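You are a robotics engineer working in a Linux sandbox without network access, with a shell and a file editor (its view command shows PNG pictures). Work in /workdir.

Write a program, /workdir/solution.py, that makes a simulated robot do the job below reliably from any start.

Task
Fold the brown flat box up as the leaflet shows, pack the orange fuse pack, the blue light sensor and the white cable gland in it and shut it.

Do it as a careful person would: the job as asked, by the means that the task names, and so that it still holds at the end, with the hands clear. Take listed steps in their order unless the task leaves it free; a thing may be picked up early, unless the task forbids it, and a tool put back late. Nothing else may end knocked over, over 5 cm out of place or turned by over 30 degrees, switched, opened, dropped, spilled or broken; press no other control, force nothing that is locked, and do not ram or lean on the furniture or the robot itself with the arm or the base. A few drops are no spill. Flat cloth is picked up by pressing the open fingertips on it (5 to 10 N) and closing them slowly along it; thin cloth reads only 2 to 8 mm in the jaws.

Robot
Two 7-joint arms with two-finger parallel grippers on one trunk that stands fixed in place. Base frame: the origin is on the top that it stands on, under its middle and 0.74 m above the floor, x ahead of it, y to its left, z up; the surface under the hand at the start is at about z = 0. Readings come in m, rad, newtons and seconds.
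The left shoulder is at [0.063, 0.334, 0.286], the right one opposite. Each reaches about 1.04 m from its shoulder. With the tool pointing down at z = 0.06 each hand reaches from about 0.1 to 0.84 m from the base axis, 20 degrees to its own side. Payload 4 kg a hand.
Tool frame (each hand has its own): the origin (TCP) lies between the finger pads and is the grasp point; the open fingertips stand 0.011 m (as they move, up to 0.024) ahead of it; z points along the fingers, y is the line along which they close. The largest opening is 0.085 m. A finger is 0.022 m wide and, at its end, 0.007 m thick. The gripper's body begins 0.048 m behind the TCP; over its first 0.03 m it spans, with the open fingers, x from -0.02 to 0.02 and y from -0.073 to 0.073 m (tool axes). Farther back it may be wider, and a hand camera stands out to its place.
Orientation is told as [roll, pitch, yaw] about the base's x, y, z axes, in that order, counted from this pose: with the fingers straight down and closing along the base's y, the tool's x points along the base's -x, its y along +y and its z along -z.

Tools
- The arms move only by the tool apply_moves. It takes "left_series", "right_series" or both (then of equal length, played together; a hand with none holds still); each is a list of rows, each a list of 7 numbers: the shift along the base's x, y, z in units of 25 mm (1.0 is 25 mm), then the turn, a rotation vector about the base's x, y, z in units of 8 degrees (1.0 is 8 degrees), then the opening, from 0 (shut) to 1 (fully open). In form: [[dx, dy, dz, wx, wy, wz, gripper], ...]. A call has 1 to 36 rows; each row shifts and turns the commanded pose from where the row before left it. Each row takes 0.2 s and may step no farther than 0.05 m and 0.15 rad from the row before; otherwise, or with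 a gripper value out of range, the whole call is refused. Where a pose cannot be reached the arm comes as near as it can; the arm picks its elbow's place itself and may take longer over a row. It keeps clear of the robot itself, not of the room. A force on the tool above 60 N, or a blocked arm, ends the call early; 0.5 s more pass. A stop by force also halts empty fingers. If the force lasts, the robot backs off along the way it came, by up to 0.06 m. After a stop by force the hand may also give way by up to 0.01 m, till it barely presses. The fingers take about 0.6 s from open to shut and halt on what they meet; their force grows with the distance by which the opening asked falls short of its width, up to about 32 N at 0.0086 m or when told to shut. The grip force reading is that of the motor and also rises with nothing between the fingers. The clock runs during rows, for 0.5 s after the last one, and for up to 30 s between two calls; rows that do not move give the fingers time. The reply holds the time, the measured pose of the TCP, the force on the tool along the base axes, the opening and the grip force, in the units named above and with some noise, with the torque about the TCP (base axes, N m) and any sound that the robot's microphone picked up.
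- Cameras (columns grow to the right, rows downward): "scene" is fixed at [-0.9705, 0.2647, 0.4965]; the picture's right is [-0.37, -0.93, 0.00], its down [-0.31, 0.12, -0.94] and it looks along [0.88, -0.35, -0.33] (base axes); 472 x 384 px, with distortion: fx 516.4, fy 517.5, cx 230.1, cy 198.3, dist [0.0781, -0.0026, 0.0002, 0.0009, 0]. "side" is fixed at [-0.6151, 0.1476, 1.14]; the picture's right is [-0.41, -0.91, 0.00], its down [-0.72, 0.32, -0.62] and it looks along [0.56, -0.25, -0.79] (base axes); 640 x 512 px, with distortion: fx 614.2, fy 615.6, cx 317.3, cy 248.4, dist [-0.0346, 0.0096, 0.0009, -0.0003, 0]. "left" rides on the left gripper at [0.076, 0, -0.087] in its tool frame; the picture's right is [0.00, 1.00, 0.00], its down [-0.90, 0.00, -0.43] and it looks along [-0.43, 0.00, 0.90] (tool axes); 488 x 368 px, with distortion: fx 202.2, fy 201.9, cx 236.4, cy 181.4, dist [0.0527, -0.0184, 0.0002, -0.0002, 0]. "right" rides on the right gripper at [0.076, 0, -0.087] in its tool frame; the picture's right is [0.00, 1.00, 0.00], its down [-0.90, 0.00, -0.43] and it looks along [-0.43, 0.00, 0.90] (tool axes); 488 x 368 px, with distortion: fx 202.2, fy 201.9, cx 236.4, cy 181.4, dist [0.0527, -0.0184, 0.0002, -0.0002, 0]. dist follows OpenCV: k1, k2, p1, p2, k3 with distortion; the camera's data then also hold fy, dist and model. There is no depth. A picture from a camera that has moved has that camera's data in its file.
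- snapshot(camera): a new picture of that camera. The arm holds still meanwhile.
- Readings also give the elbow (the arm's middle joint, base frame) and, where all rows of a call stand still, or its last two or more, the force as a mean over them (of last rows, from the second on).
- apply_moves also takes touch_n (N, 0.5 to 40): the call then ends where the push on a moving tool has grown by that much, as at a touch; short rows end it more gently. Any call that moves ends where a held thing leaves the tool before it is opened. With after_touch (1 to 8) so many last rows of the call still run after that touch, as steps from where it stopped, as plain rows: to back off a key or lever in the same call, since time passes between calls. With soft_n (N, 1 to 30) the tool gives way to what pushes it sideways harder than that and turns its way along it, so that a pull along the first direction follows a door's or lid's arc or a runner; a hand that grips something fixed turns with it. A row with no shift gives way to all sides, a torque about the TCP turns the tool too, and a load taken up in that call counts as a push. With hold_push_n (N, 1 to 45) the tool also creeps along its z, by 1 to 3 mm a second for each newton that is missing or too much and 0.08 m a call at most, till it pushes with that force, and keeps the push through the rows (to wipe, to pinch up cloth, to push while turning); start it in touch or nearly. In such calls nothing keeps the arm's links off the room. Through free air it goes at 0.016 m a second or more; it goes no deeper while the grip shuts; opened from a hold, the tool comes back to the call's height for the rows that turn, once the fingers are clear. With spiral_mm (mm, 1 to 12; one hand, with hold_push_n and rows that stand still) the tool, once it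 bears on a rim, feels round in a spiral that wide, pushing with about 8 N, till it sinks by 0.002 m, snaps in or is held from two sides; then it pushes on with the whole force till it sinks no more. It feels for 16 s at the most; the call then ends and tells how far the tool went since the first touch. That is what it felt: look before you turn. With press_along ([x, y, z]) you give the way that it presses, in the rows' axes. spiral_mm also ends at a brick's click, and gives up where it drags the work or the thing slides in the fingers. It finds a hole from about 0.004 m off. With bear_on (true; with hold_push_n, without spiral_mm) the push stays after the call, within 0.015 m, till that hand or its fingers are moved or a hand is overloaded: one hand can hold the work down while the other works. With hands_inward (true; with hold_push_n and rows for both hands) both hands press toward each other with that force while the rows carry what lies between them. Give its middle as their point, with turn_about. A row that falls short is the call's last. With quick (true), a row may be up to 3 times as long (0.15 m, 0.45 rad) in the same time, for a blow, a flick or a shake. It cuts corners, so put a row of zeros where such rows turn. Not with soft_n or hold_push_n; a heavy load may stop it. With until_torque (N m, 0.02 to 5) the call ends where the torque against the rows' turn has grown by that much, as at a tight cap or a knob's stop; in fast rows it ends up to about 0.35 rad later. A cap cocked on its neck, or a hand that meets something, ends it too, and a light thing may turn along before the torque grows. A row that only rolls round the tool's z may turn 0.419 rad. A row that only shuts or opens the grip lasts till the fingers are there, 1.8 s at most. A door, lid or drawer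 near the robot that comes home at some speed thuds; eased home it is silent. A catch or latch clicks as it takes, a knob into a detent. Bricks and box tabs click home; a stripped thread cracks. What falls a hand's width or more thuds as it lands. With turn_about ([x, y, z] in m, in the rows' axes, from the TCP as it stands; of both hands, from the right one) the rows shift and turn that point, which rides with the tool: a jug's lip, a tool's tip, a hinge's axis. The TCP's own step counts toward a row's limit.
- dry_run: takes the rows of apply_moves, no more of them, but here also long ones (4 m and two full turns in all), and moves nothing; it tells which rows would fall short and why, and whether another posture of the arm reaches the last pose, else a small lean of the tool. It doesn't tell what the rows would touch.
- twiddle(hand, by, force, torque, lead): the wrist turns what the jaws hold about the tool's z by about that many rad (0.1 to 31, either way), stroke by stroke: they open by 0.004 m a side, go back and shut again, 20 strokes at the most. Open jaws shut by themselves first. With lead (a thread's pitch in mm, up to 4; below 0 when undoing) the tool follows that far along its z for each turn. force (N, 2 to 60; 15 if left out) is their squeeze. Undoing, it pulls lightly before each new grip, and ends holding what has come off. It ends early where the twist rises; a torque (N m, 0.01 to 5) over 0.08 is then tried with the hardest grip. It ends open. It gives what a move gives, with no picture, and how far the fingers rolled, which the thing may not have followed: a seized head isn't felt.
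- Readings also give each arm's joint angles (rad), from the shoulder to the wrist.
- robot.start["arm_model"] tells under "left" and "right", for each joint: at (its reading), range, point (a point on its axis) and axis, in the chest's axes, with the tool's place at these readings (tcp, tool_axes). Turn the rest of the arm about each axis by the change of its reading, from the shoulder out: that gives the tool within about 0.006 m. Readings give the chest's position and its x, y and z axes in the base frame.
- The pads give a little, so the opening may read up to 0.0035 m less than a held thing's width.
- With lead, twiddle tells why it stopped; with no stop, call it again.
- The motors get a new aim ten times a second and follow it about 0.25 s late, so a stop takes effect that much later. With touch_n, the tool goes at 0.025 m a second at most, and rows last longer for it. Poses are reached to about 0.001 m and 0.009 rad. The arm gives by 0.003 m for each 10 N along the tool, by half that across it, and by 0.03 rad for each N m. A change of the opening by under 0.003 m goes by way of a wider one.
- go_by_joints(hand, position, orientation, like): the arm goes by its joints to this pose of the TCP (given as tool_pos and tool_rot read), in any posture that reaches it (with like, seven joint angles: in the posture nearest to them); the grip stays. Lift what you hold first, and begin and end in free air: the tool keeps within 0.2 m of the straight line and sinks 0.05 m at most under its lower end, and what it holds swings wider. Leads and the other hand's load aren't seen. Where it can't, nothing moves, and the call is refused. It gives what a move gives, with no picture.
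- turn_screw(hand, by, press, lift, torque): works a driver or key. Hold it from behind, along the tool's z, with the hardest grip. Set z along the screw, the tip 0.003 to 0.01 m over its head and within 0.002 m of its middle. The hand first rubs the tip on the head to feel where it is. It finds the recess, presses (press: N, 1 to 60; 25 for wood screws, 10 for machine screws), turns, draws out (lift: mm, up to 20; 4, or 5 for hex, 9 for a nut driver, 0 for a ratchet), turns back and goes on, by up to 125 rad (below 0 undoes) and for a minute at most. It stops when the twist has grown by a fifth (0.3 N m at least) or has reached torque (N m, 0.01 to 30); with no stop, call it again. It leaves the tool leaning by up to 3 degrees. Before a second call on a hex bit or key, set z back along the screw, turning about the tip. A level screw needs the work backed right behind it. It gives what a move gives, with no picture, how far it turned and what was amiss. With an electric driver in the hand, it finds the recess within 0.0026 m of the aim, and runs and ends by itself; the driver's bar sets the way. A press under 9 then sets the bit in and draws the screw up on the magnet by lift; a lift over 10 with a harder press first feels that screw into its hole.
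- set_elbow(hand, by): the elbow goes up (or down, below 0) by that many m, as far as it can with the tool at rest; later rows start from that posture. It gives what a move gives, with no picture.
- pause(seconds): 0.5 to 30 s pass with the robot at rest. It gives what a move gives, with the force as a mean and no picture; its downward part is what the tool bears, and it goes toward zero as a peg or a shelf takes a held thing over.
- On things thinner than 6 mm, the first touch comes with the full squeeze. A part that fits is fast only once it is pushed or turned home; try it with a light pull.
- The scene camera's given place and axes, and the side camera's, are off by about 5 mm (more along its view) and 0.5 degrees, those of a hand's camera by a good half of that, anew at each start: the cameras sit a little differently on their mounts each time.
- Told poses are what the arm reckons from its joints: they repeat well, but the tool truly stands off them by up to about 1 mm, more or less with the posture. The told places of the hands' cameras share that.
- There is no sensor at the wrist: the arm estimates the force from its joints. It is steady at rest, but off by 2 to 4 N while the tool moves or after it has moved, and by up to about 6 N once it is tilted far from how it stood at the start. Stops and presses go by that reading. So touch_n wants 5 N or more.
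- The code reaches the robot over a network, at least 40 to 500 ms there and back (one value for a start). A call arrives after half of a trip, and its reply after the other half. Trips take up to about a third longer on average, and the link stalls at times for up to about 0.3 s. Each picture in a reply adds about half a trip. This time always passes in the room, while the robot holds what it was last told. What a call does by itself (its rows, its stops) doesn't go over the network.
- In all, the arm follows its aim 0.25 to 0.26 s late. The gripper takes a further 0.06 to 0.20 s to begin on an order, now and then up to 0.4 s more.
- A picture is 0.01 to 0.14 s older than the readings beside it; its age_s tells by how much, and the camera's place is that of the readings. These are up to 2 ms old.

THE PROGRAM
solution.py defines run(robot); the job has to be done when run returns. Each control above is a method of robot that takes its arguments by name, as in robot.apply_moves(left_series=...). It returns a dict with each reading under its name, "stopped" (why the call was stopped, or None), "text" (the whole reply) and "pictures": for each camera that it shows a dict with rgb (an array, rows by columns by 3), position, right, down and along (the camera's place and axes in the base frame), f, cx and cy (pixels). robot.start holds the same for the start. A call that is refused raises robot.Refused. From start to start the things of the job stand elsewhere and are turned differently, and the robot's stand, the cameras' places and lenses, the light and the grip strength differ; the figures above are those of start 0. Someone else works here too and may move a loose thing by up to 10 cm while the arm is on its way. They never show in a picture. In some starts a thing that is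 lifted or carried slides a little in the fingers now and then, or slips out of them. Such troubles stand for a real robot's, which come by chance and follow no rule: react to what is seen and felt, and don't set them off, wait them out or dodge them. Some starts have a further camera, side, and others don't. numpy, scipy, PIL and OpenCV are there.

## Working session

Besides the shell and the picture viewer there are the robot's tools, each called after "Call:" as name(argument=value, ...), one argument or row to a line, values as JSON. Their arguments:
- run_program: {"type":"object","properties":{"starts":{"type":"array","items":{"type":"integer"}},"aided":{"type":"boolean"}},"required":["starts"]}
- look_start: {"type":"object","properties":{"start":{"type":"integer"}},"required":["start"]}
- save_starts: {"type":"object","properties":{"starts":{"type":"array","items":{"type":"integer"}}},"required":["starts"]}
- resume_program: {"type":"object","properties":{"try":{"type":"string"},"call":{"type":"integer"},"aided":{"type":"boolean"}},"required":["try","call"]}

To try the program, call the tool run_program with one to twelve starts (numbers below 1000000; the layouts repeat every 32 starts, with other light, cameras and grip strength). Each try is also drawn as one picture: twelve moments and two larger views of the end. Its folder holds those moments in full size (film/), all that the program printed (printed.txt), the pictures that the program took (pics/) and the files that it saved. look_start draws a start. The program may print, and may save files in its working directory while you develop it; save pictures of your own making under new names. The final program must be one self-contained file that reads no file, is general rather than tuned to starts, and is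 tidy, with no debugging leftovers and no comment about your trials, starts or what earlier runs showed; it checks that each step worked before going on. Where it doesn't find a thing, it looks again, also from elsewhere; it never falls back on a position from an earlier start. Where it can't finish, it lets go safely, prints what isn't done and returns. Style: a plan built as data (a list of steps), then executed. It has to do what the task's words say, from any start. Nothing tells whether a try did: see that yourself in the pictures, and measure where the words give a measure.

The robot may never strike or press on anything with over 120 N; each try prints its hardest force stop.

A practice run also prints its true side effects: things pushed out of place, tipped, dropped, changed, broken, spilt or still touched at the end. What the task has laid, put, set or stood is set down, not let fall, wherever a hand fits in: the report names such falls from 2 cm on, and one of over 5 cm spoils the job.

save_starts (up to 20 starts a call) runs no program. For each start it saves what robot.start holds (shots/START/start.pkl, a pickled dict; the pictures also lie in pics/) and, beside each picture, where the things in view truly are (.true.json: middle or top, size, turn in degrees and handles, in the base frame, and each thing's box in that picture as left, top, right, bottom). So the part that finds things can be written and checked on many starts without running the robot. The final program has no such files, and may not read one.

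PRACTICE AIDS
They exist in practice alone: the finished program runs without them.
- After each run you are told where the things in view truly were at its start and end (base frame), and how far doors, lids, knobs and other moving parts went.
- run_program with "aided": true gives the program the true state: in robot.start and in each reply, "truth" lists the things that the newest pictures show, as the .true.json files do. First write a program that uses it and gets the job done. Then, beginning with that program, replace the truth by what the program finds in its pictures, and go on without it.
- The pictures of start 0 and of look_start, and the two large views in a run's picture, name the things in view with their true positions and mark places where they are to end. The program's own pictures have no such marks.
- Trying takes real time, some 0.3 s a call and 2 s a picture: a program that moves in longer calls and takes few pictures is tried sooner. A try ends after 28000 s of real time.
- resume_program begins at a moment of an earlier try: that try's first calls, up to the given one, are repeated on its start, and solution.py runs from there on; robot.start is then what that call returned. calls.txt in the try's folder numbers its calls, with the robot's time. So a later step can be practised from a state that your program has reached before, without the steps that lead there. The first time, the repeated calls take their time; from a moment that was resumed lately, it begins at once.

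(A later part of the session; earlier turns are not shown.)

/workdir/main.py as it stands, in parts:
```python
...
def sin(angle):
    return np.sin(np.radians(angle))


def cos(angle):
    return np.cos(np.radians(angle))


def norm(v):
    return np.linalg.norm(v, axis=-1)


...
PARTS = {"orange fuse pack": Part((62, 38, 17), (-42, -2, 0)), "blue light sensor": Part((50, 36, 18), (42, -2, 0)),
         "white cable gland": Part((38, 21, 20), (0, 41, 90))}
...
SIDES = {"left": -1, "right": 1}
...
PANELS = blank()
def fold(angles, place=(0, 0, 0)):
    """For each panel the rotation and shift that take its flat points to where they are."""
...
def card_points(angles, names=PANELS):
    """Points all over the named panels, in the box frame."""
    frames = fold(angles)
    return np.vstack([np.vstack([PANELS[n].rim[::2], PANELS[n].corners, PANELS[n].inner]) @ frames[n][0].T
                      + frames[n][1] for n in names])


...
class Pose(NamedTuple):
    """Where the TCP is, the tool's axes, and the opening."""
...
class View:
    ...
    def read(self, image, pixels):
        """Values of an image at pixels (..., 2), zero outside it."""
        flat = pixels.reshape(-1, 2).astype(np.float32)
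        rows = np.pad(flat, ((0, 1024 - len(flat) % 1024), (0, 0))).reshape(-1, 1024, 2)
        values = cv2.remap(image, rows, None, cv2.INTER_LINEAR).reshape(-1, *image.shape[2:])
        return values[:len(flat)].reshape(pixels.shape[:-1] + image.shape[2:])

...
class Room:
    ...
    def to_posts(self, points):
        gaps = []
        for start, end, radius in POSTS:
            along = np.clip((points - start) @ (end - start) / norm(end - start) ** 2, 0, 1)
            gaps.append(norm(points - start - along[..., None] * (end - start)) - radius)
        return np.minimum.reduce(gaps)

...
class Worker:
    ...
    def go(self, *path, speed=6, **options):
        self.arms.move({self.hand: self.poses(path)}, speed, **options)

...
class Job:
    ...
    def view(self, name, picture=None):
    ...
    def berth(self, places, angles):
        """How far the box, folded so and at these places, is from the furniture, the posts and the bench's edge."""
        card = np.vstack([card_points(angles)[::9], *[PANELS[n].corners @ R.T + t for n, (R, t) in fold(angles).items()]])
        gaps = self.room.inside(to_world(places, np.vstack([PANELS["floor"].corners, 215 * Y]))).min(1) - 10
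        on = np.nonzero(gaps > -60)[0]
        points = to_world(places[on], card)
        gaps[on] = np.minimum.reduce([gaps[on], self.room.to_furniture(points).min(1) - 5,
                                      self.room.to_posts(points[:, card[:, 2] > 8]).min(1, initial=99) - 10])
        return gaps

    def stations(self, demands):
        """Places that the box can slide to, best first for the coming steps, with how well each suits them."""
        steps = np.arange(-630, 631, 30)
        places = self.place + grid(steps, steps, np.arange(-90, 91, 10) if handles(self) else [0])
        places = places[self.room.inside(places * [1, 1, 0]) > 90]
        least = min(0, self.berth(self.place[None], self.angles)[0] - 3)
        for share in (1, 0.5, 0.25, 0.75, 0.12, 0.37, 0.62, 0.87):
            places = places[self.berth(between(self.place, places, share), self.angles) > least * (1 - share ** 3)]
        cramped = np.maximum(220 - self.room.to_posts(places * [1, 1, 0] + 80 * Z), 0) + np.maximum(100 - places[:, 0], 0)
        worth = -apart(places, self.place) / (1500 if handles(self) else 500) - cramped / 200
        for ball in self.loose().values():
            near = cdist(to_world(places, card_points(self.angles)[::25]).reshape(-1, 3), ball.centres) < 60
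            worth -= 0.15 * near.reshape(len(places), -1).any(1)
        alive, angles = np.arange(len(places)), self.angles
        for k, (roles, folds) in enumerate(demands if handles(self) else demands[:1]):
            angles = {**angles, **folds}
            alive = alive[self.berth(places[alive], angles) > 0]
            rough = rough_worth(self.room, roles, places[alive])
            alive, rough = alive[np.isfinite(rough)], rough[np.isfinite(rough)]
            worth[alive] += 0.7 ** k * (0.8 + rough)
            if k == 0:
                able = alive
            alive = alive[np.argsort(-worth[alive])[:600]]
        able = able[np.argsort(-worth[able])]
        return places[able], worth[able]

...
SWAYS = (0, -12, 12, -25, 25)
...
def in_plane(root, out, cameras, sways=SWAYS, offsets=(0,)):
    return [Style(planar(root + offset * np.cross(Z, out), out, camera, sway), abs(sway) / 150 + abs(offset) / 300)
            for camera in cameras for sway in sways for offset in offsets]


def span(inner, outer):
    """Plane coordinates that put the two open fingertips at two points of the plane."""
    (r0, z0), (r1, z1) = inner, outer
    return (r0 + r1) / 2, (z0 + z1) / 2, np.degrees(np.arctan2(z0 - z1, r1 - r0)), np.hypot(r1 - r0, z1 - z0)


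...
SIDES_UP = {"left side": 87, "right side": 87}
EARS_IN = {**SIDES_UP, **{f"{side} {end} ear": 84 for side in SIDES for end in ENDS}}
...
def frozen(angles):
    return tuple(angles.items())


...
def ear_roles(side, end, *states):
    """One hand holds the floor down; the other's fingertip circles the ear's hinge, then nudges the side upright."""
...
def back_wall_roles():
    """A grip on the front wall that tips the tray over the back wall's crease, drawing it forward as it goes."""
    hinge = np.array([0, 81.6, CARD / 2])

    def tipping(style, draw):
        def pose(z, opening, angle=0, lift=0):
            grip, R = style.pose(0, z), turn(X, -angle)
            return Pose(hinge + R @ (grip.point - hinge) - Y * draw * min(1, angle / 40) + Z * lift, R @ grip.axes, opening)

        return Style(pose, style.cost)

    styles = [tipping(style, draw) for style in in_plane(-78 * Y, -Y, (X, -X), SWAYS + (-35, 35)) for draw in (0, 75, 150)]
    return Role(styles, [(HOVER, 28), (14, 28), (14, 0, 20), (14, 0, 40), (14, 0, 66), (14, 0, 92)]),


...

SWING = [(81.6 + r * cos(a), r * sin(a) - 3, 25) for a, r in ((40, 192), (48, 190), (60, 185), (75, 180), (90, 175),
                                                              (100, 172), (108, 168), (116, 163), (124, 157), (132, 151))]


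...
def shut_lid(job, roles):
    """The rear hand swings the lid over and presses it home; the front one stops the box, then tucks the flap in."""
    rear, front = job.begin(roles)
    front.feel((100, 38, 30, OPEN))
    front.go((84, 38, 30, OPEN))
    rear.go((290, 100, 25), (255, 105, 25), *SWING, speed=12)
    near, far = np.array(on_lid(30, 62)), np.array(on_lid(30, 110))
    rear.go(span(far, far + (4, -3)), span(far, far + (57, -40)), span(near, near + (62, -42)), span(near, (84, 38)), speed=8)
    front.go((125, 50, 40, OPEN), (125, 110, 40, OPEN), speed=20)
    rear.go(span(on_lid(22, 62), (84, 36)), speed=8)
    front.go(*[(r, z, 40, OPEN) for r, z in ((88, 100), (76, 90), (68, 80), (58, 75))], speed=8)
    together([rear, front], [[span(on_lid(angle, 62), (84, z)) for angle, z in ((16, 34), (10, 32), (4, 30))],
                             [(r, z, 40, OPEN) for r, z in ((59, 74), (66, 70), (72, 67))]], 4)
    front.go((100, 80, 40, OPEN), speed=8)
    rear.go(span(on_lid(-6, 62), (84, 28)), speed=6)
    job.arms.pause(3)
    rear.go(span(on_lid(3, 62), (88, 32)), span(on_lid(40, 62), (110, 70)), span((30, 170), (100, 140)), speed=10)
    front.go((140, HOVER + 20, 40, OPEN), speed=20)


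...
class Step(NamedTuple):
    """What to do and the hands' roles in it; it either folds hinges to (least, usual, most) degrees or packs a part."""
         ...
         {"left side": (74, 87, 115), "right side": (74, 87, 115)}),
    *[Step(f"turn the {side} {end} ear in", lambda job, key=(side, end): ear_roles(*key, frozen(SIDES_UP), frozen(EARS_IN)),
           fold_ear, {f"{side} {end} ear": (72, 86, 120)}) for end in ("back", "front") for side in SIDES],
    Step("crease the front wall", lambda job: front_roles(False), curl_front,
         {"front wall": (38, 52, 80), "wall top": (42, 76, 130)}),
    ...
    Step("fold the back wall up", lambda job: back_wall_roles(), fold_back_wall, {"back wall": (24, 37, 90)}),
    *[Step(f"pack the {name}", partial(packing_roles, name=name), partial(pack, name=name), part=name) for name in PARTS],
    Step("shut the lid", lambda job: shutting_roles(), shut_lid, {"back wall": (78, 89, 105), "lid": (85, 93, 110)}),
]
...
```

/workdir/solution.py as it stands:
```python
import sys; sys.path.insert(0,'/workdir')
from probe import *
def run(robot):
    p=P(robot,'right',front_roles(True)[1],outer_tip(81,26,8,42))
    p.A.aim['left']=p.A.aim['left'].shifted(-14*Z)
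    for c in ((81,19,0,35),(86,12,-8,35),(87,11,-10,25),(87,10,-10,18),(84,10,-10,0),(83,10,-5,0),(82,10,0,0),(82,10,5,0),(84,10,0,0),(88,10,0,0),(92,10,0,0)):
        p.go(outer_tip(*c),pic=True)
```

```bash
cd /workdir && cat src/3_vision.py
```

```text
# ---------------------------------------------------------------- seeing

class Camera:
    """What is learnt about one camera: its colour cast and how it really sits on its mount."""

    def __init__(self, name, picture):
        self.on_hand = name in HANDS
        self.mount = np.zeros(6)
        self.mount_doubt = np.repeat([3.0, 0.3] if self.on_hand else [6.0, 0.5], 3)
        rgb = picture["rgb"] + 4.0
        warmth, bright = np.log(rgb[..., 0] / rgb[..., 2]), rgb.mean(2)
        self.cast = np.median(warmth[(bright > 50) & (bright < 200) & (np.abs(warmth) < 0.27)])


class View:
    """A picture with its geometry, its colours and the places in it that the robot may cover."""

    def __init__(self, camera, picture, robot_balls):
        self.camera = camera
        self.told = 1000 * np.array(picture["position"]), np.array([picture[k] for k in ("right", "down", "along")])
        self.focal = np.array([picture["f"], picture.get("fy", picture["f"])])
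        self.centre = np.array([picture["cx"], picture["cy"]])
        self.dist = np.array(picture.get("dist", np.zeros(5)), float)
        self.rgb = picture["rgb"].astype(np.float32) + 4
        soft = cv2.GaussianBlur(self.rgb, (0, 0), 0.7)
        self.warmth = np.log(soft[..., 0] / soft[..., 2]) - np.float32(camera.cast)
        self.shade = np.log(soft.mean(2))
        self.robot = self.mask(*robot_balls)
        self.clear = (~self.robot).astype(np.float32)
        brown = np.clip((self.warmth - 0.24) / 0.1, -1, 1) * ((self.warmth < 0.95) & (soft[..., 0] > 24))
        self.card = self.brown = np.where(self.robot, 0, brown).astype(np.float32)

    def frame(self):
        origin, axes = self.told
        mount = self.camera.mount
        return origin + mount[:3] @ axes, cv2.Rodrigues(np.radians(mount[3:]))[0] @ axes

    def project(self, points):
        """Pixels of points; those behind the camera come out far off the picture."""
        origin, axes = self.frame()
        seen = (points - origin) @ axes.T
        x, y = np.moveaxis(seen[..., :2] / np.maximum(seen[..., 2:], 1e-3), -1, 0)
        k1, k2, p1, p2, k3 = self.dist
        r2 = np.minimum(x * x + y * y, 3)
        gain = 1 + r2 * (k1 + r2 * (k2 + r2 * k3))
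        bent = np.stack([x * gain + p2 * r2 + 2 * x * (p1 * y + p2 * x) * (r2 < 3),
                         y * gain + p1 * r2 + 2 * y * (p1 * y + p2 * x) * (r2 < 3)], -1)
        return np.clip(np.where(seen[..., 2:] > 1e-3, bent * self.focal + self.centre, -9000), -9000, 9000)

    def rays(self, pixels):
        flat = ((pixels - self.centre) / self.focal).reshape(-1, 1, 2)
        xy = cv2.undistortPoints(flat, np.eye(3), self.dist)[:, 0]
        return unit(np.c_[xy, np.ones(len(xy))]) @ self.frame()[1]

    def on_level(self, pixels, height):
        """Where pixels' rays meet a level plane."""
        origin, rays = self.frame()[0], self.rays(pixels)
        return origin + rays * (height - origin[2]) / np.minimum(rays[:, 2:], -1e-6)

    def read(self, image, pixels):
        """Values of an image at pixels (..., 2), zero outside it."""
        flat = pixels.reshape(-1, 2).astype(np.float32)
        rows = np.pad(flat, ((0, 1024 - len(flat) % 1024), (0, 0))).reshape(-1, 1024, 2)
        values = cv2.remap(image, rows, None, cv2.INTER_LINEAR).reshape(-1, *image.shape[2:])
        return values[:len(flat)].reshape(pixels.shape[:-1] + image.shape[2:])

    def hull(self, points):
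        """The pixels that a convex body covers."""
        origin, axes = self.frame()
        points = np.vstack([points, *[np.linspace(a, b, 9) for a, b in itertools.combinations(points, 2)]])
        points = points[(points - origin) @ axes[2] > 10]
        image = np.zeros(self.shade.shape, np.uint8)
        if len(points) > 2:
            cv2.fillConvexPoly(image, cv2.convexHull(self.project(points).astype(np.int32)), 1)
        return image > 0

    def mask(self, centres, radii):
        """The pixels that balls cover, but for the balls that hold the camera itself."""
        rows, columns = (np.arange(0.5, size, 2) for size in self.shade.shape)
        ways = centres - self.frame()[0]
        clear = norm(ways) > 1.3 * radii
        tangents = np.sqrt(norm(ways[clear]) ** 2 - radii[clear] ** 2)
        covered = (self.rays(grid(rows, columns)[:, ::-1]) @ ways[clear].T > tangents).any(1)
        return cv2.resize(covered.reshape(len(rows), -1).astype(np.uint8), self.shade.shape[::-1]) > 0

    def ignore_leaflet(self, place):
        """The drawings on the leaflet are as brown as the box."""
        self.leaflet = np.zeros_like(self.robot)
        if place is not None:
            self.leaflet = self.hull(to_world(place, (LEAFLET - [0, 0, 130]) * 1.06 + [0, 0, 130]))
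        self.card = np.where(self.leaflet, np.minimum(self.brown, 0), self.brown)


def climb(score, start, steps, rounds=4, reach=2):
    """Pattern search round a start for the highest score, with ever smaller steps."""
    moves = grid(*[np.arange(-reach, reach + 1)] * len(start)) * steps
    for k in range(rounds):
        tried = start + moves / 2 ** k
        values = score(tried)
        start = tried[np.argmax(values)]
    return start, values.max()


def find_blank(views):
    """The place of the flat blank, by matching its shape with the brown that lies on the bench."""
    cell, half = 6.0, 1080
    axis = np.arange(-half, half + 1, cell)
    ground = grid(axis, axis, [CARD]).reshape(len(axis), len(axis), 3)
    brown = sum(view.read(view.card, view.project(ground)) for view in views).clip(-1, 1)
    shape = np.zeros((121, 121), np.uint8)
    for panel in PANELS.values():
        cv2.fillConvexPoly(shape, np.round(panel.corners[:, 1::-1] / cell + 60).astype(np.int32), 1)
    shape = cv2.morphologyEx(shape, cv2.MORPH_CLOSE, np.ones((3, 3)))
    pattern = (2.0 * shape - cv2.dilate(shape, np.ones((11, 11)))).astype(np.float32)
    best = (-np.inf,)
    for yaw in np.arange(0, 360, 4.0):
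        turned = cv2.warpAffine(pattern, cv2.getRotationMatrix2D((60, 60), yaw, 1), pattern.shape)
        _, value, _, (j, i) = cv2.minMaxLoc(cv2.filter2D(brown, -1, turned, borderType=cv2.BORDER_CONSTANT))
        best = max(best, (value / np.abs(pattern).sum(), axis[i], axis[j], wrap(yaw)))
    return np.array(best[1:]) if best[0] > 0.3 else None


def find_leaflet(views, box):
    """The place of the leaflet's stand, by its bright face against what is round it."""
    middle = LEAFLET_FACE.mean(0)
    edge, ways = rim(LEAFLET_FACE, 45)
    out = np.cross(ways, unit(np.cross(*np.diff(LEAFLET_FACE[:3], axis=0))))
    inner = middle + (edge - middle) * np.resize([0.35, 0.7, 0.88], len(edge))[:, None]
    papers = []
    for view in views:
        level = np.median(view.shade[(view.shade > np.log(50)) & (np.abs(view.warmth) < 0.2)])
        paper = np.maximum(np.clip((view.shade - level - 0.28) / 0.1, -1, 1), view.card) * view.clear
        for name in PANELS:
            paper[view.hull(to_world(box, PANELS[name].corners))] = -0.5
        papers.append(cv2.GaussianBlur(paper.astype(np.float32), (0, 0), 2))

    def fronts(view, places):
        return ((view.frame()[0][:2] - places[:, :2]) * spin(places[:, 2])[:, :2, 1]).sum(1) < 0.5 * view.frame()[0][2]

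    def filled(places):
        probes = to_world(places, np.vstack([inner, edge + 35 * out]))
        weights = np.repeat([1, -0.7], len(edge)) / len(edge)
        return sum(view.read(paper, view.project(probes)) @ weights * fronts(view, places)
                   for view, paper in zip(views, papers) if not view.camera.on_hand)

    def outlined(places):
        total = 0
        for view in views:
            a, b = (view.project(to_world(places, edge + k * out)) for k in (-5, 7))
            step = np.clip(view.read(view.shade, a) - view.read(view.shade, b), -0.4, 0.4)
            total = total + (step * view.read(view.clear, a) * view.read(view.clear, b)).mean(1) * fronts(view, places)
        return total + 0.2 * filled(places)

    spots = grid(np.arange(-720, 721, 40), np.arange(-720, 721, 40)) + box[:2]
    spots = spots[(norm(spots - box[:2]) > 220) & (norm(spots - box[:2]) < 720)]
    away = np.degrees(np.arctan2(*(spots - box[:2]).T[::-1])) - 90
    places = np.vstack([np.c_[spots, away + offset] for offset in np.arange(-72, 73, 12)])
    starts = [climb(filled, place, [15, 15, 5], 2)[0] for place in places[np.argsort(-filled(places))[:6]]]
    place, value = max((climb(outlined, start, [8, 8, 2.5]) for start in starts), key=lambda found: found[1])
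    return place if value > 0.15 else None


def find_bench(views, leaflet, standing):
    """The place of the bench top, from its edges; its back, with the pegboard, lies behind the leaflet."""
    def contrast(yaw, axis, offsets, span):
        line = grid(offsets, span, [0])[:, [axis, 1 - axis, 2]].reshape(len(offsets), -1, 3) @ spin(-yaw)
        total = 0
        for view in views:
            a, b = (view.project(line + k * spin(yaw)[:, axis]) for k in (-6, 6))
            usable = (view.clear * ~view.leaflet * (view.card < 0)).astype(np.float32)
            step = np.clip(view.read(view.shade, a) - view.read(view.shade, b), -0.2, 0.2)
            total = total + (step * (np.minimum(view.read(usable, a), view.read(usable, b)) > 0.99)).mean(1)
        return total

    def middle(yaw, axis, span):
        on = to_local((0, 0, yaw), standing)[:, axis]
        half = BENCH_HALF[axis]
        offsets = np.arange(on.max() - half - 10, on.min() + half + 11, 4.0)
        if not len(offsets):
            return -np.inf, 0
        value = contrast(yaw, axis, offsets + half, span) - contrast(yaw, axis, offsets - half, span)
        return value.max(), offsets[np.argmax(value)]

    def across(yaw):
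        on = to_local((0, 0, yaw), standing)[:, 0]
        return (*middle(yaw, 1, np.linspace(on.min() - 80, on.max() + 250, 60)), yaw)

    yaw = max(across(leaflet[2] + k) for k in np.arange(-30, 31, 1.5))[2]
    _, y, yaw = max(across(yaw + k) for k in np.arange(-1, 1.1, 0.5))
    value, x = middle(yaw, 0, np.linspace(y - 330, y + 330, 50))
    return np.r_[spin(yaw)[:2, :2] @ [x, y], yaw] if np.isfinite(value) else None


def outline_matches(view, frames, reach):
    """Points on the box's outline against the background, and where the picture shows that outline."""
    origin = view.frame()[0]
    rows = []
    for i, (name, panel) in enumerate(PANELS.items()):
        R, t = frames[name]
        points = panel.rim @ R.T + t
        pixels = view.project(points)
        along = unit(view.project(points + np.cross(panel.outward, Z) @ R.T) - pixels)
        normal = along[:, ::-1] * [1, -1]
        normal *= np.sign(((view.project(points + panel.outward @ R.T) - pixels) * normal).sum(1))[:, None]
        face = np.sign(((view.project(points + R[:, 2]) - pixels) * normal).sum(1))
        flat = panel.rim + np.outer(face, Z) * CARD / 2
        rows.append(np.c_[np.full(len(flat), i), flat, view.project(flat @ R.T + t), normal, panel.on_hinge])
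    rows = np.vstack(rows)
    rows = rows[view.read(view.clear, rows[:, 4:6]) > 0.99]
    for k in (2, 5):
        if len(rows):
            rows = rows[cast(origin, view.rays(rows[:, 4:6] + k * rows[:, 6:8]), frames)[0] < 0]
    if not len(rows):
        return rows, 0
    shifts = np.arange(-reach - 3, reach + 4)
    profile = view.read(view.card, rows[:, None, 4:6] + shifts[:, None] * rows[:, None, 6:8])
    drop = (profile[:, :-6] + profile[:, 1:-5] - profile[:, 5:-1] - profile[:, 6:]) / 4
    best = np.argmax(drop - 0.01 * np.abs(shifts[3:-3]), 1)
    known = (np.abs(profile) > 0).mean(1) > 0.9
    found = drop[np.arange(len(rows)), best] > 0.7
    rows, shift = rows[found], shifts[3:-3][best[found]].astype(float)
    for _ in range(2 * bool(len(rows))):
        line = rows[:, None, 4:6] + (shift[:, None] + np.linspace(-2.5, 2.5, 11))[..., None] * rows[:, None, 6:8]
        colours = view.read(view.rgb, line)
        contrast = colours[:, :1] - colours[:, -1:]
        share = ((colours - colours[:, -1:]) * contrast).sum(2) / ((contrast ** 2).sum(2) + 1)
        shift += np.clip(0.5 * share.clip(0, 1).sum(1) - 2.75, -1.5, 1.5)
    rows[:, 4:6] += shift[:, None] * rows[:, 6:8]
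    return rows, (known | found).sum()


class Fit(NamedTuple):
    """The box's place, how many points and what share of its outline were found there, and the doubt in mm."""
    place: np.ndarray
    found: int
    share: float
    doubt: float


def fit_box(views, place, angles, calibrate=False):
    """Fits the box's place, its folded hinges and, if asked, the cameras' mounts to its outline."""
    cameras = list({id(view.camera): view.camera for view in views}.values()) if calibrate else []
    prior = np.r_[place, list(angles.values()), np.zeros(6 * len(cameras))]
    doubt = np.concatenate([[40, 40, 15], np.full(len(angles), 5.0), *[camera.mount_doubt for camera in cameras]])
    state = np.concatenate([prior[:3 + len(angles)], *[camera.mount for camera in cameras]])

    def apply(values):
        for camera, mount in zip(cameras, values[3 + len(angles):].reshape(-1, 6)):
            camera.mount = mount
        return fold(dict(zip(angles, values[3:])), values[:3])

    def misses(values, matches):
        frames = apply(values).values()
        R, t = (np.array(column) for column in zip(*frames))
        out = []
        for view, (rows, _) in zip(views, matches):
            i = rows[:, 0].astype(int)
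            pixels = view.project(np.einsum("nij,nj->ni", R[i], rows[:, 1:4]) + t[i])
            out.append(((pixels - rows[:, 4:6]) * rows[:, 6:8]).sum(1))
        return np.concatenate(out)

    for reach, slack in ((12, 5), (9, 3), (6, 1.5), (4, 1), (3, 0.8)):
        matches = [outline_matches(view, apply(state), reach) for view in views]
        trust = np.concatenate([np.where(rows[:, 8] > 0, 0.3, 1) * (1 if view.camera.on_hand else 0.15)
                                for view, (rows, _) in zip(views, matches)]) / 4
        miss = misses(state, matches)
        slope = np.array([misses(state + step, matches) - miss for step in 0.01 * np.eye(len(state))]).T / 0.01
        move = np.zeros(len(state))
        for _ in range(3):
            weight = trust / (1 + ((miss + slope @ move) / slack) ** 2)
            stiffness = slope.T @ (weight[:, None] * slope) + np.diag(doubt ** -2.0)
            move = np.linalg.solve(stiffness, (prior - state) / doubt ** 2 - slope.T @ (weight * miss))
        state = state + move
    found = (np.abs(misses(state, matches)) < 2).sum()
    spread = np.sqrt(np.diag(np.linalg.inv(stiffness))[:3]) * [1, 1, 3]
    return Fit(state[:3], found, found / max(20, sum(count for _, count in matches)), spread.max())


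def seek_box(views, place, angles):
    """The likeliest place of the box within a good hand's width of where it was."""
    frames, inside = fold(angles), card_points(angles)[::3]
    around = grid(np.arange(-200, 201, 16), np.arange(-240, 381, 16), [0])
    near = norm(around[:, None, :2] - inside[None, :, :2]).min(1)
    around = around[near < 60]
    probes = []
    for view in views:
        origin = to_local(place, view.frame()[0])
        bare = around[cast(origin, unit(around - origin), frames)[0] < 0][::2]
        weights = np.r_[np.full(len(inside), 1 / len(inside)), np.full(len(bare), -1 / max(1, len(bare)))]
        probes.append((np.vstack([inside, bare]), weights))

    def score(places):
        return sum(view.read(view.card, view.project(to_world(places, points))) @ weights
                   for view, (points, weights) in zip(views, probes))

    places = place + grid(np.arange(-120, 121, 20), np.arange(-120, 121, 20), np.arange(-30, 31, 10))
    return climb(score, places[np.argmax(score(places))], [8, 8, 4], 3)[0]


def locate_box(views, place, angles):
    """Fits the box at the place where it was, or at one nearby that the pictures bear out much better."""
    fit = fit_box(views, place, angles)
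    if fit.share < 0.75 or fit.doubt > 1.5:
        other = fit_box(views, seek_box(views, place, angles), angles)
        if other.found > 1.2 * fit.found + 10 and other.share > fit.share - 0.05:
            return other
    return fit


def measure_hinges(views, place, angles, names):
    """The angles of some hinges that best explain the outline and the shading, and their lead over others."""
    moving = [n for n in PANELS if any(n in branch(name) for name in names)]
    coarse = grid(*[np.linspace(0, 126, 8 if len(names) > 1 else 22)] * len(names))
    swept = to_world(place, np.vstack([card_points({**angles, **dict(zip(names, tried))}, moving)[::5]
                                       for tried in grid(*[(0, 45, 90, 126)] * len(names))]))
    sights = []
    for view in views:
        corners = view.project(swept)
        low = np.maximum(corners.min(0) - 12, 0)
        high = np.minimum(corners.max(0) + 12, view.shade.shape[::-1])
        step = max(1.0, np.sqrt(np.prod(np.maximum(high - low, 0)) / 6000))
        pixels = grid(np.arange(low[0], high[0], step), np.arange(low[1], high[1], step))
        pixels = pixels[np.abs(view.read(view.card, pixels)) > 0.5]
        if len(pixels):
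            origin, rays = view.frame()[0], view.rays(pixels)
            behind = cast(origin, rays, fold(angles, place), [n for n in PANELS if n not in moving])
            sights.append((origin, rays, *behind, view.read(view.card, pixels) > 0, view.read(view.shade, pixels), step))

    def cost(tried):
        frames, total = fold({**angles, **dict(zip(names, tried))}, place), 0
        for origin, rays, behind, far, brown, shade, step in sights:
            label, depth = cast(origin, rays, frames, moving)
            label = np.where(depth < far, label, behind)
            both = brown & (label >= 0)
            mean = np.bincount(label[both], shade[both]) / np.maximum(np.bincount(label[both]), 1)
            uneven = np.minimum(((shade[both] - mean[label[both]]) / 0.35) ** 2, 1).sum()
            total += ((brown != (label >= 0)).sum() + 0.7 * uneven) * step ** 2
        return total

    def costs(tried):
        return np.array([cost(row) for row in tried])

    rough = costs(coarse)
    best, least = max((climb(lambda tried: -costs(tried), start, 9, 3, 1) for start in coarse[np.argsort(rough)[:3]]),
                      key=lambda found: found[1])
    others = np.abs(np.cumsum(coarse - best, 1)[:, -2:]).max(1) > 25
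    return dict(zip(names, best)), rough[others].min() + least


class Find(NamedTuple):
    place: np.ndarray
    doubt: float


def part_pixels(view, name):
    """The pixels that may belong to a part, and a measure by which it stands out from what is round it."""
    if "blue" in name:
        return (view.warmth < -0.3) & (view.shade > np.log(24)), -view.warmth
    if "orange" in name:
        return (view.warmth > 0.86) & (view.rgb[..., 0] > 48), view.warmth
    blue = cv2.GaussianBlur(view.rgb[..., 2], (0, 0), 0.7)
    ground = np.maximum(cv2.medianBlur(blue.clip(0, 255).astype(np.uint8), 61), 0.9 * np.median(blue[~view.robot]))
    return (blue > 1.25 * ground) & (np.abs(view.warmth - 0.03) < 0.2), np.log(blue) - np.minimum(view.warmth + 0.2, 0) * 9


def find_part(view, name):
    """The places at which a view shows something of a part's colour and size."""
    length, width, height = PARTS[name].size
    maybe, strength = part_pixels(view, name)
    maybe = cv2.morphologyEx((maybe & ~view.leaflet).astype(np.uint8), cv2.MORPH_CLOSE, np.ones((3, 3)))
    finds = []
    for contour in cv2.findContours(maybe, cv2.RETR_EXTERNAL, cv2.CHAIN_APPROX_NONE)[0]:
        hull = cv2.convexHull(contour)
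        pixels = hull[:, 0].astype(float)
        if cv2.contourArea(hull) < 20 or view.rays(pixels)[:, 2].max() > -0.35:
            continue
        blob = cv2.fillConvexPoly(np.zeros_like(maybe), hull, 1)
        ring = cv2.dilate(blob, np.ones((11, 11))) > cv2.dilate(blob, np.ones((5, 5)))
        blob = blob > 0
        if np.percentile(strength[blob], 65) < np.percentile(strength[ring], 80) + 0.28 or view.robot[blob].mean() > 0.4:
            continue
        centre, sides, yaw = cv2.minAreaRect(view.on_level(pixels, height / 2)[:, :2].astype(np.float32))
        yaw += 90 * (sides[1] > sides[0])
        sight = to_local((*centre, yaw), view.frame()[0]) - Z * height / 2
        pixel = norm(sight) ** 2 / sight[2] / view.focal[0]
        smear = height * np.abs(sight[:2]) / sight[2]
        excess = np.array([max(sides), min(sides)]) + pixel - (length, width)
        slack = 0.2 * np.array([length, width]) + 3 + pixel
        whole = (pixels > 1).all() and (pixels < np.array(maybe.shape[::-1]) - 2).all()
        if whole and (excess > -slack - [0, max(0, 0.8 * width - height)]).all() and (excess < smear.max() + slack).all():
            doubt = pixel + 0.15 * norm(smear) + 0.3 * norm(excess - smear) + 20 * view.robot[blob].mean()
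            finds.append(Find(np.array([*centre, yaw]), doubt))
    return finds
```

```bash
cd /workdir && python3 - <<'E'
def sub(f,*pairs):
    p='src/'+f+'.py'; s=open(p).read()
    for a,b in pairs:
        assert a in s,(f,a); s=s.replace(a,b)
    open(p,'w').write(s)
sub('3_vision',
('''            sights.append((origin, rays, *behind, view.read(view.card, pixels) > 0, view.read(view.shade, pixels), step))''',
'''            brown, shade = view.read(view.card, pixels) > 0, view.read(view.shade, pixels)
            sights.append((origin, rays, *behind, brown, shade, step))'''),
('''    return (blue > 1.25 * ground) & (np.abs(view.warmth - 0.03) < 0.2), np.log(blue) - np.minimum(view.warmth + 0.2, 0) * 9''',
'''    white = (blue > 1.25 * ground) & (np.abs(view.warmth - 0.03) < 0.2)
    return white, np.log(blue) - np.minimum(view.warmth + 0.2, 0) * 9'''),
('''        if np.percentile(strength[blob], 65) < np.percentile(strength[ring], 80) + 0.28 or view.robot[blob].mean() > 0.4:''',
'''        hidden = view.robot[blob].mean()
        if np.percentile(strength[blob], 65) < np.percentile(strength[ring], 80) + 0.28 or hidden > 0.4:'''),
('''        if whole and (excess > -slack - [0, max(0, 0.8 * width - height)]).all() and (excess < smear.max() + slack).all():
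            doubt = pixel + 0.15 * norm(smear) + 0.3 * norm(excess - smear) + 20 * view.robot[blob].mean()''',
'''        on_edge = [0, max(0, 0.8 * width - height)]
        if whole and (excess > -slack - on_edge).all() and (excess < smear.max() + slack).all():
            doubt = pixel + 0.15 * norm(smear) + 0.3 * norm(excess - smear) + 20 * hidden'''))
sub('6_job',
('''        card = np.vstack([card_points(angles)[::9], *[PANELS[n].corners @ R.T + t for n, (R, t) in fold(angles).items()]])''',
'''        corners = [PANELS[name].corners @ R.T + t for name, (R, t) in fold(angles).items()]
        card = np.vstack([card_points(angles)[::9], *corners])'''),
('''        cramped = np.maximum(220 - self.room.to_posts(places * [1, 1, 0] + 80 * Z), 0) + np.maximum(100 - places[:, 0], 0)''',
'''        cramped = (np.maximum(220 - self.room.to_posts(places * [1, 1, 0] + 80 * Z), 0)
                   + np.maximum(100 - places[:, 0], 0))'''))
sub('7_steps',
('''            return Pose(hinge + R @ (grip.point - hinge) - Y * draw * min(1, angle / 40) + Z * lift, R @ grip.axes, opening)''',
'''            shift = Z * lift - Y * draw * min(1, angle / 40)
            return Pose(hinge + R @ (grip.point - hinge) + shift, R @ grip.axes, opening)'''),
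('''    styles = [tipping(style, draw) for style in in_plane(-78 * Y, -Y, (X, -X), SWAYS + (-35, 35)) for draw in (0, 75, 150)]''',
'''    grips = in_plane(-78 * Y, -Y, (X, -X), SWAYS + (-35, 35))
    styles = [tipping(grip, draw) for grip in grips for draw in (0, 75, 150)]'''),
('''SWING = [(81.6 + r * cos(a), r * sin(a) - 3, 25) for a, r in ((40, 192), (48, 190), (60, 185), (75, 180), (90, 175),
                                                              (100, 172), (108, 168), (116, 163), (124, 157), (132, 151))]''',
'''SWING = [(81.6 + r * cos(a), r * sin(a) - 3, 25)
         for a, r in ((40, 192), (48, 190), (60, 185), (75, 180), (90, 175),
                      (100, 172), (108, 168), (116, 163), (124, 157), (132, 151))]'''),
('''    rear.go(span(far, far + (4, -3)), span(far, far + (57, -40)), span(near, near + (62, -42)), span(near, (84, 38)), speed=8)''',
'''    rear.go(span(far, far + (4, -3)), span(far, far + (57, -40)), span(near, near + (62, -42)), span(near, (84, 38)),
            speed=8)'''))
sub('8_plan',
('''    *[Step(f"turn the {side} {end} ear in", lambda job, key=(side, end): ear_roles(*key, frozen(SIDES_UP), frozen(EARS_IN)),
           fold_ear, {f"{side} {end} ear": (72, 86, 120)}) for end in ("back", "front") for side in SIDES],''',
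'''    *[Step(f"turn the {side} {end} ear in",
           lambda job, key=(side, end): ear_roles(*key, frozen(SIDES_UP), frozen(EARS_IN)),
           fold_ear, {f"{side} {end} ear": (72, 86, 120)}) for end in ("back", "front") for side in SIDES],'''),
('''    *[Step(f"pack the {name}", partial(packing_roles, name=name), partial(pack, name=name), part=name) for name in PARTS],''',
'''    *[Step(f"pack the {name}", partial(packing_roles, name=name), partial(pack, name=name), part=name)
      for name in PARTS],'''))
E
./build; awk 'length>120{print FILENAME": "FNR": "length}' src/*.py; cp main.py main_066.py; printf "import sys; sys.path.insert(0,'/workdir')\nfrom devjob import go\ndef run(robot): go(robot)\n" > solution.py; python3 -c "import main"
```

```text
(no output)
```

Call:
run_program(
  starts=[21,2,32,35,38,39,41,42,43,44,63,46],
  aided=true,
)

```text
start 21: the program ran to its end; ended at 839 s after 409 calls; force stops 0; side effects: none; picture: runs/066_start21/film.png
truly, at the start (base frame, m): brown flat box middle [0.184, -0.015, 0.002], turned -177.0 degrees; orange fuse pack middle [0.264, 0.251, 0.009], turned -97.0 degrees; brown flat box inside top [0.184, -0.017, 0.003], turned -177.0 degrees; blue light sensor middle [0.311, 0.338, 0.009], turned -70.0 degrees; white cable gland middle [0.159, 0.192, 0.01], turned 142.0 degrees; brown flat box left side middle [0.306, -0.008, 0.002], turned to 0.0 degrees (shut 90.0, open 0.0); brown flat box left front ear middle [0.299, 0.1, 0.002], turned to -0.0 degrees (shut 90.0, open 0.0); brown flat box left back ear middle [0.312, -0.114, 0.002], turned to 0.0 degrees (shut 90.0, open 0.0); brown flat box front wall middle [0.177, 0.092, 0.002], turned to -0.0 degrees (shut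 90.0, open 0.0); brown flat box wall top middle [0.176, 0.121, 0.002], turned to -0.0 degrees (shut 90.0, open 0.0); brown flat box inner wall middle [0.174, 0.149, 0.002], turned to -0.0 degrees (shut 90.0, open 0.0); brown flat box back wall middle [0.19, -0.122, 0.002], turned to -0.0 degrees (shut 90.0, open 0.0); brown flat box left lid wing middle [0.308, -0.22, 0.002], turned to 0.0 degrees (shut 90.0, open 0.0)
truly, at the end (base frame, m): brown flat box middle [0.296, 0.405, 0.002], turned -180.0 degrees; orange fuse pack middle [0.34, 0.409, 0.012], turned -180.0 degrees; brown flat box inside top [0.296, 0.403, 0.003], turned -180.0 degrees; blue light sensor middle [0.258, 0.412, 0.012], turned 0.0 degrees; white cable gland middle [0.296, 0.357, 0.013], turned 89.0 degrees; brown flat box wall top middle [0.295, 0.483, 0.053], turned to 87.6 degrees (shut 90.0, open 0.0); brown flat box front wall middle [0.295, 0.487, 0.027], turned to 89.4 degrees (shut 90.0, open 0.0); brown flat box inner wall middle [0.295, 0.48, 0.028], turned to 91.6 degrees (shut 90.0, open 0.0); brown flat box lid middle [0.296, 0.398, 0.049], turned to 94.7 degrees (shut 90.0, open 0.0); brown flat box lid flap middle [0.295, 0.475, 0.025], turned to 85.1 degrees (shut 90.0, open 0.0); brown flat box back wall middle [0.296, 0.322, 0.027], turned to 87.8 degrees (shut 90.0, open 0.0); brown flat box left front ear middle [0.363, 0.483, 0.027], turned to 89.6 degrees (shut 90.0, open 0.0); brown flat box right front ear middle [0.228, 0.483, 0.027], turned to 89.6 degrees (shut 90.0, open 0.0); brown flat box left back ear middle [0.364, 0.327, 0.027], turned to 89.5 degrees (shut 90.0, open 0.0); brown flat box right back ear middle [0.228, 0.326, 0.027], turned to 89.5 degrees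 (shut 90.0, open 0.0); brown flat box left lid wing middle [0.385, 0.401, 0.03], turned to 98.5 degrees (shut 90.0, open 0.0)
truly, parts that move: brown flat box left side turns from 90 (shut) to 0 (open) degrees: 0 at the start, 0 to 150.1 on the way, 89 at the end; brown flat box left front ear turns from 90 (shut) to 0 (open) degrees: -0 at the start, -33.8 to 146.5 on the way, 89.6 at the end; brown flat box left back ear turns from 90 (shut) to 0 (open) degrees: 0 at the start, -34.2 to 147.8 on the way, 89.5 at the end; brown flat box front wall turns from 90 (shut) to 0 (open) degrees: -0 at the start, -0.1 to 91.1 on the way, 89.4 at the end; brown flat box wall top turns from 90 (shut) to 0 (open) degrees: -0 at the start, -0 to 98.2 on the way, 87.6 at the end; brown flat box inner wall turns from 90 (shut) to 0 (open) degrees: -0 at the start, -0 to 109.8 on the way, 91.6 at the end; brown flat box back wall turns from 90 (shut) to 0 (open) degrees: -0 at the start, -0.3 to 90.5 on the way, 87.8 at the end; brown flat box left lid wing turns from 90 (shut) to 0 (open) degrees: 0 at the start, 0 to 168.8 on the way, 98.5 at the end

start 2: the program ran to its end; ended at 867 s after 399 calls; force stops 0; side effects: none; picture: runs/066_start2/film.png
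truly, at the start (base frame, m): brown flat box middle [0.296, -0.373, 0.002], turned 41.0 degrees; orange fuse pack middle [0.433, -0.719, 0.009], turned 135.0 degrees; brown flat box inside top [0.295, -0.372, 0.003], turned 41.0 degrees; blue light sensor middle [0.636, -0.531, 0.009], turned -9.0 degrees; white cable gland middle [0.514, -0.445, 0.01], turned 10.0 degrees; leaflet middle [0.411, -0.049, 0.133], turned -38.0 degrees; brown flat box inner wall middle [0.403, -0.498, 0.002], turned to -0.0 degrees (shut 90.0, open 0.0); brown flat box right lid wing middle [0.243, -0.139, 0.002], turned to 0.0 degrees (shut 90.0, open 0.0); brown flat box wall top middle [0.385, -0.477, 0.002], turned to -0.0 degrees (shut 90.0, open 0.0); brown flat box right back ear middle [0.319, -0.213, 0.002], turned to 0.0 degrees (shut 90.0, open 0.0); brown flat box front wall middle [0.366, -0.455, 0.002], turned to -0.0 degrees (shut 90.0, open 0.0); brown flat box right front ear middle [0.459, -0.376, 0.002], turned to -0.0 degrees (shut 90.0, open 0.0); brown flat box left front ear middle [0.273, -0.534, 0.002], turned to -0.0 degrees (shut 90.0, open 0.0); brown flat box right side middle [0.389, -0.294, 0.002], turned to 0.0 degrees (shut 90.0, open 0.0); brown flat box lid middle [0.16, -0.214, 0.002], turned to 0.0 degrees (shut 90.0, open 0.0); brown flat box back wall middle [0.226, -0.292, 0.002], turned to -0.0 degrees (shut 90.0, open 0.0)
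truly, at the end (base frame, m): brown flat box middle [0.406, -0.357, 0.002], turned 37.0 degrees; orange fuse pack middle [0.373, -0.387, 0.012], turned 37.0 degrees; brown flat box inside top [0.405, -0.355, 0.003], turned 37.0 degrees; blue light sensor middle [0.435, -0.339, 0.012], turned -142.0 degrees; white cable gland middle [0.383, -0.326, 0.013], turned -52.0 degrees; brown flat box wall top middle [0.453, -0.419, 0.053], turned to 86.4 degrees (shut 90.0, open 0.0); brown flat box front wall middle [0.455, -0.422, 0.027], turned to 89.4 degrees (shut 90.0, open 0.0); brown flat box lid middle [0.401, -0.351, 0.05], turned to 94.4 degrees (shut 90.0, open 0.0); brown flat box inner wall middle [0.451, -0.416, 0.028], turned to 92.8 degrees (shut 90.0, open 0.0); brown flat box lid flap middle [0.448, -0.412, 0.026], turned to 85.4 degrees (shut 90.0, open 0.0); brown flat box back wall middle [0.355, -0.291, 0.027], turned to 87.7 degrees (shut 90.0, open 0.0); brown flat box right front ear middle [0.507, -0.378, 0.027], turned to 89.6 degrees (shut 90.0, open 0.0); brown flat box left front ear middle [0.4, -0.46, 0.027], turned to 89.6 degrees (shut 90.0, open 0.0); brown flat box right back ear middle [0.412, -0.253, 0.027], turned to 89.5 degrees (shut 90.0, open 0.0); brown flat box left back ear middle [0.304, -0.336, 0.027], turned to 89.5 degrees (shut 90.0, open 0.0); brown flat box right lid wing middle [0.474, -0.299, 0.03], turned to 98.5 degrees (shut 90.0, open 0.0)
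truly, parts that move: brown flat box inner wall turns from 90 (shut) to 0 (open) degrees: -0 at the start, -0 to 109.2 on the way, 92.8 at the end; brown flat box right lid wing turns from 90 (shut) to 0 (open) degrees: 0 at the start, -0.1 to 168.2 on the way, 98.5 at the end; brown flat box wall top turns from 90 (shut) to 0 (open) degrees: -0 at the start, -0 to 98.2 on the way, 86.4 at the end; brown flat box right back ear turns from 90 (shut) to 0 (open) degrees: 0 at the start, -26.4 to 148 on the way, 89.5 at the end; brown flat box front wall turns from 90 (shut) to 0 (open) degrees: -0 at the start, -0.1 to 90.7 on the way, 89.4 at the end; brown flat box right front ear turns from 90 (shut) to 0 (open) degrees: -0 at the start, -26.1 to 147.7 on the way, 89.6 at the end; brown flat box left front ear turns from 90 (shut) to 0 (open) degrees: -0 at the start, -42 to 146.9 on the way, 89.6 at the end; brown flat box right side turns from 90 (shut) to 0 (open) degrees: 0 at the start, 0 to 147.5 on the way, 89.1 at the end

start 32: the program ran to its end; ended at 982 s after 467 calls; force stops 0; side effects: none; picture: runs/066_start32/film.png
truly, at the start (base frame, m): brown flat box middle [0.148, -0.139, 0.002], turned 80.0 degrees; orange fuse pack middle [0.448, -0.463, 0.009], turned -142.0 degrees; brown flat box inside top [0.146, -0.138, 0.003], turned 80.0 degrees; blue light sensor middle [0.272, -0.45, 0.009], turned -65.0 degrees; white cable gland middle [0.348, -0.423, 0.01], turned -54.0 degrees; leaflet middle [0.39, 0.096, 0.133], turned -47.0 degrees; brown flat box inner wall middle [0.31, -0.166, 0.002], turned to -0.0 degrees (shut 90.0, open 0.0); brown flat box right front ear middle [0.274, -0.036, 0.002], turned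 to -0.0 degrees (shut 90.0, open 0.0); brown flat box wall top middle [0.282, -0.161, 0.002], turned to -0.0 degrees (shut 90.0, open 0.0); brown flat box front wall middle [0.253, -0.157, 0.002], turned to -0.0 degrees (shut 90.0, open 0.0); brown flat box left front ear middle [0.233, -0.277, 0.002], turned to -0.0 degrees (shut 90.0, open 0.0); brown flat box right side middle [0.168, -0.018, 0.002], turned to 0.0 degrees (shut 90.0, open 0.0); brown flat box left side middle [0.127, -0.259, 0.002], turned to 0.0 degrees (shut 90.0, open 0.0)
truly, at the end (base frame, m): brown flat box middle [0.423, -0.289, 0.002], turned 47.0 degrees; orange fuse pack middle [0.395, -0.322, 0.012], turned -133.0 degrees; brown flat box inside top [0.422, -0.288, 0.003], turned 47.0 degrees; blue light sensor middle [0.449, -0.266, 0.012], turned -133.0 degrees; white cable gland middle [0.397, -0.263, 0.013], turned -43.0 degrees; brown flat box wall top middle [0.481, -0.342, 0.053], turned to 88.8 degrees (shut 90.0, open 0.0); brown flat box front wall middle [0.483, -0.345, 0.027], turned to 89.4 degrees (shut 90.0, open 0.0); brown flat box inner wall middle [0.478, -0.34, 0.028], turned to 90.4 degrees (shut 90.0, open 0.0); brown flat box lid middle [0.418, -0.284, 0.049], turned to 94.7 degrees (shut 90.0, open 0.0); brown flat box lid flap middle [0.475, -0.337, 0.025], turned to 85.0 degrees (shut 90.0, open 0.0); brown flat box back wall middle [0.363, -0.232, 0.027], turned to 87.7 degrees (shut 90.0, open 0.0); brown flat box right front ear middle [0.527, -0.293, 0.027], turned to 89.6 degrees (shut 90.0, open 0.0); brown flat box left front ear middle [0.435, -0.392, 0.027], turned to 89.6 degrees (shut 90.0, open 0.0); brown flat box right back ear middle [0.413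, -0.185, 0.027], turned to 89.5 degrees (shut 90.0, open 0.0); brown flat box left back ear middle [0.32, -0.285, 0.027], turned to 89.5 degrees (shut 90.0, open 0.0); brown flat box left lid wing middle [0.359, -0.35, 0.03], turned to 99.9 degrees (shut 90.0, open 0.0)
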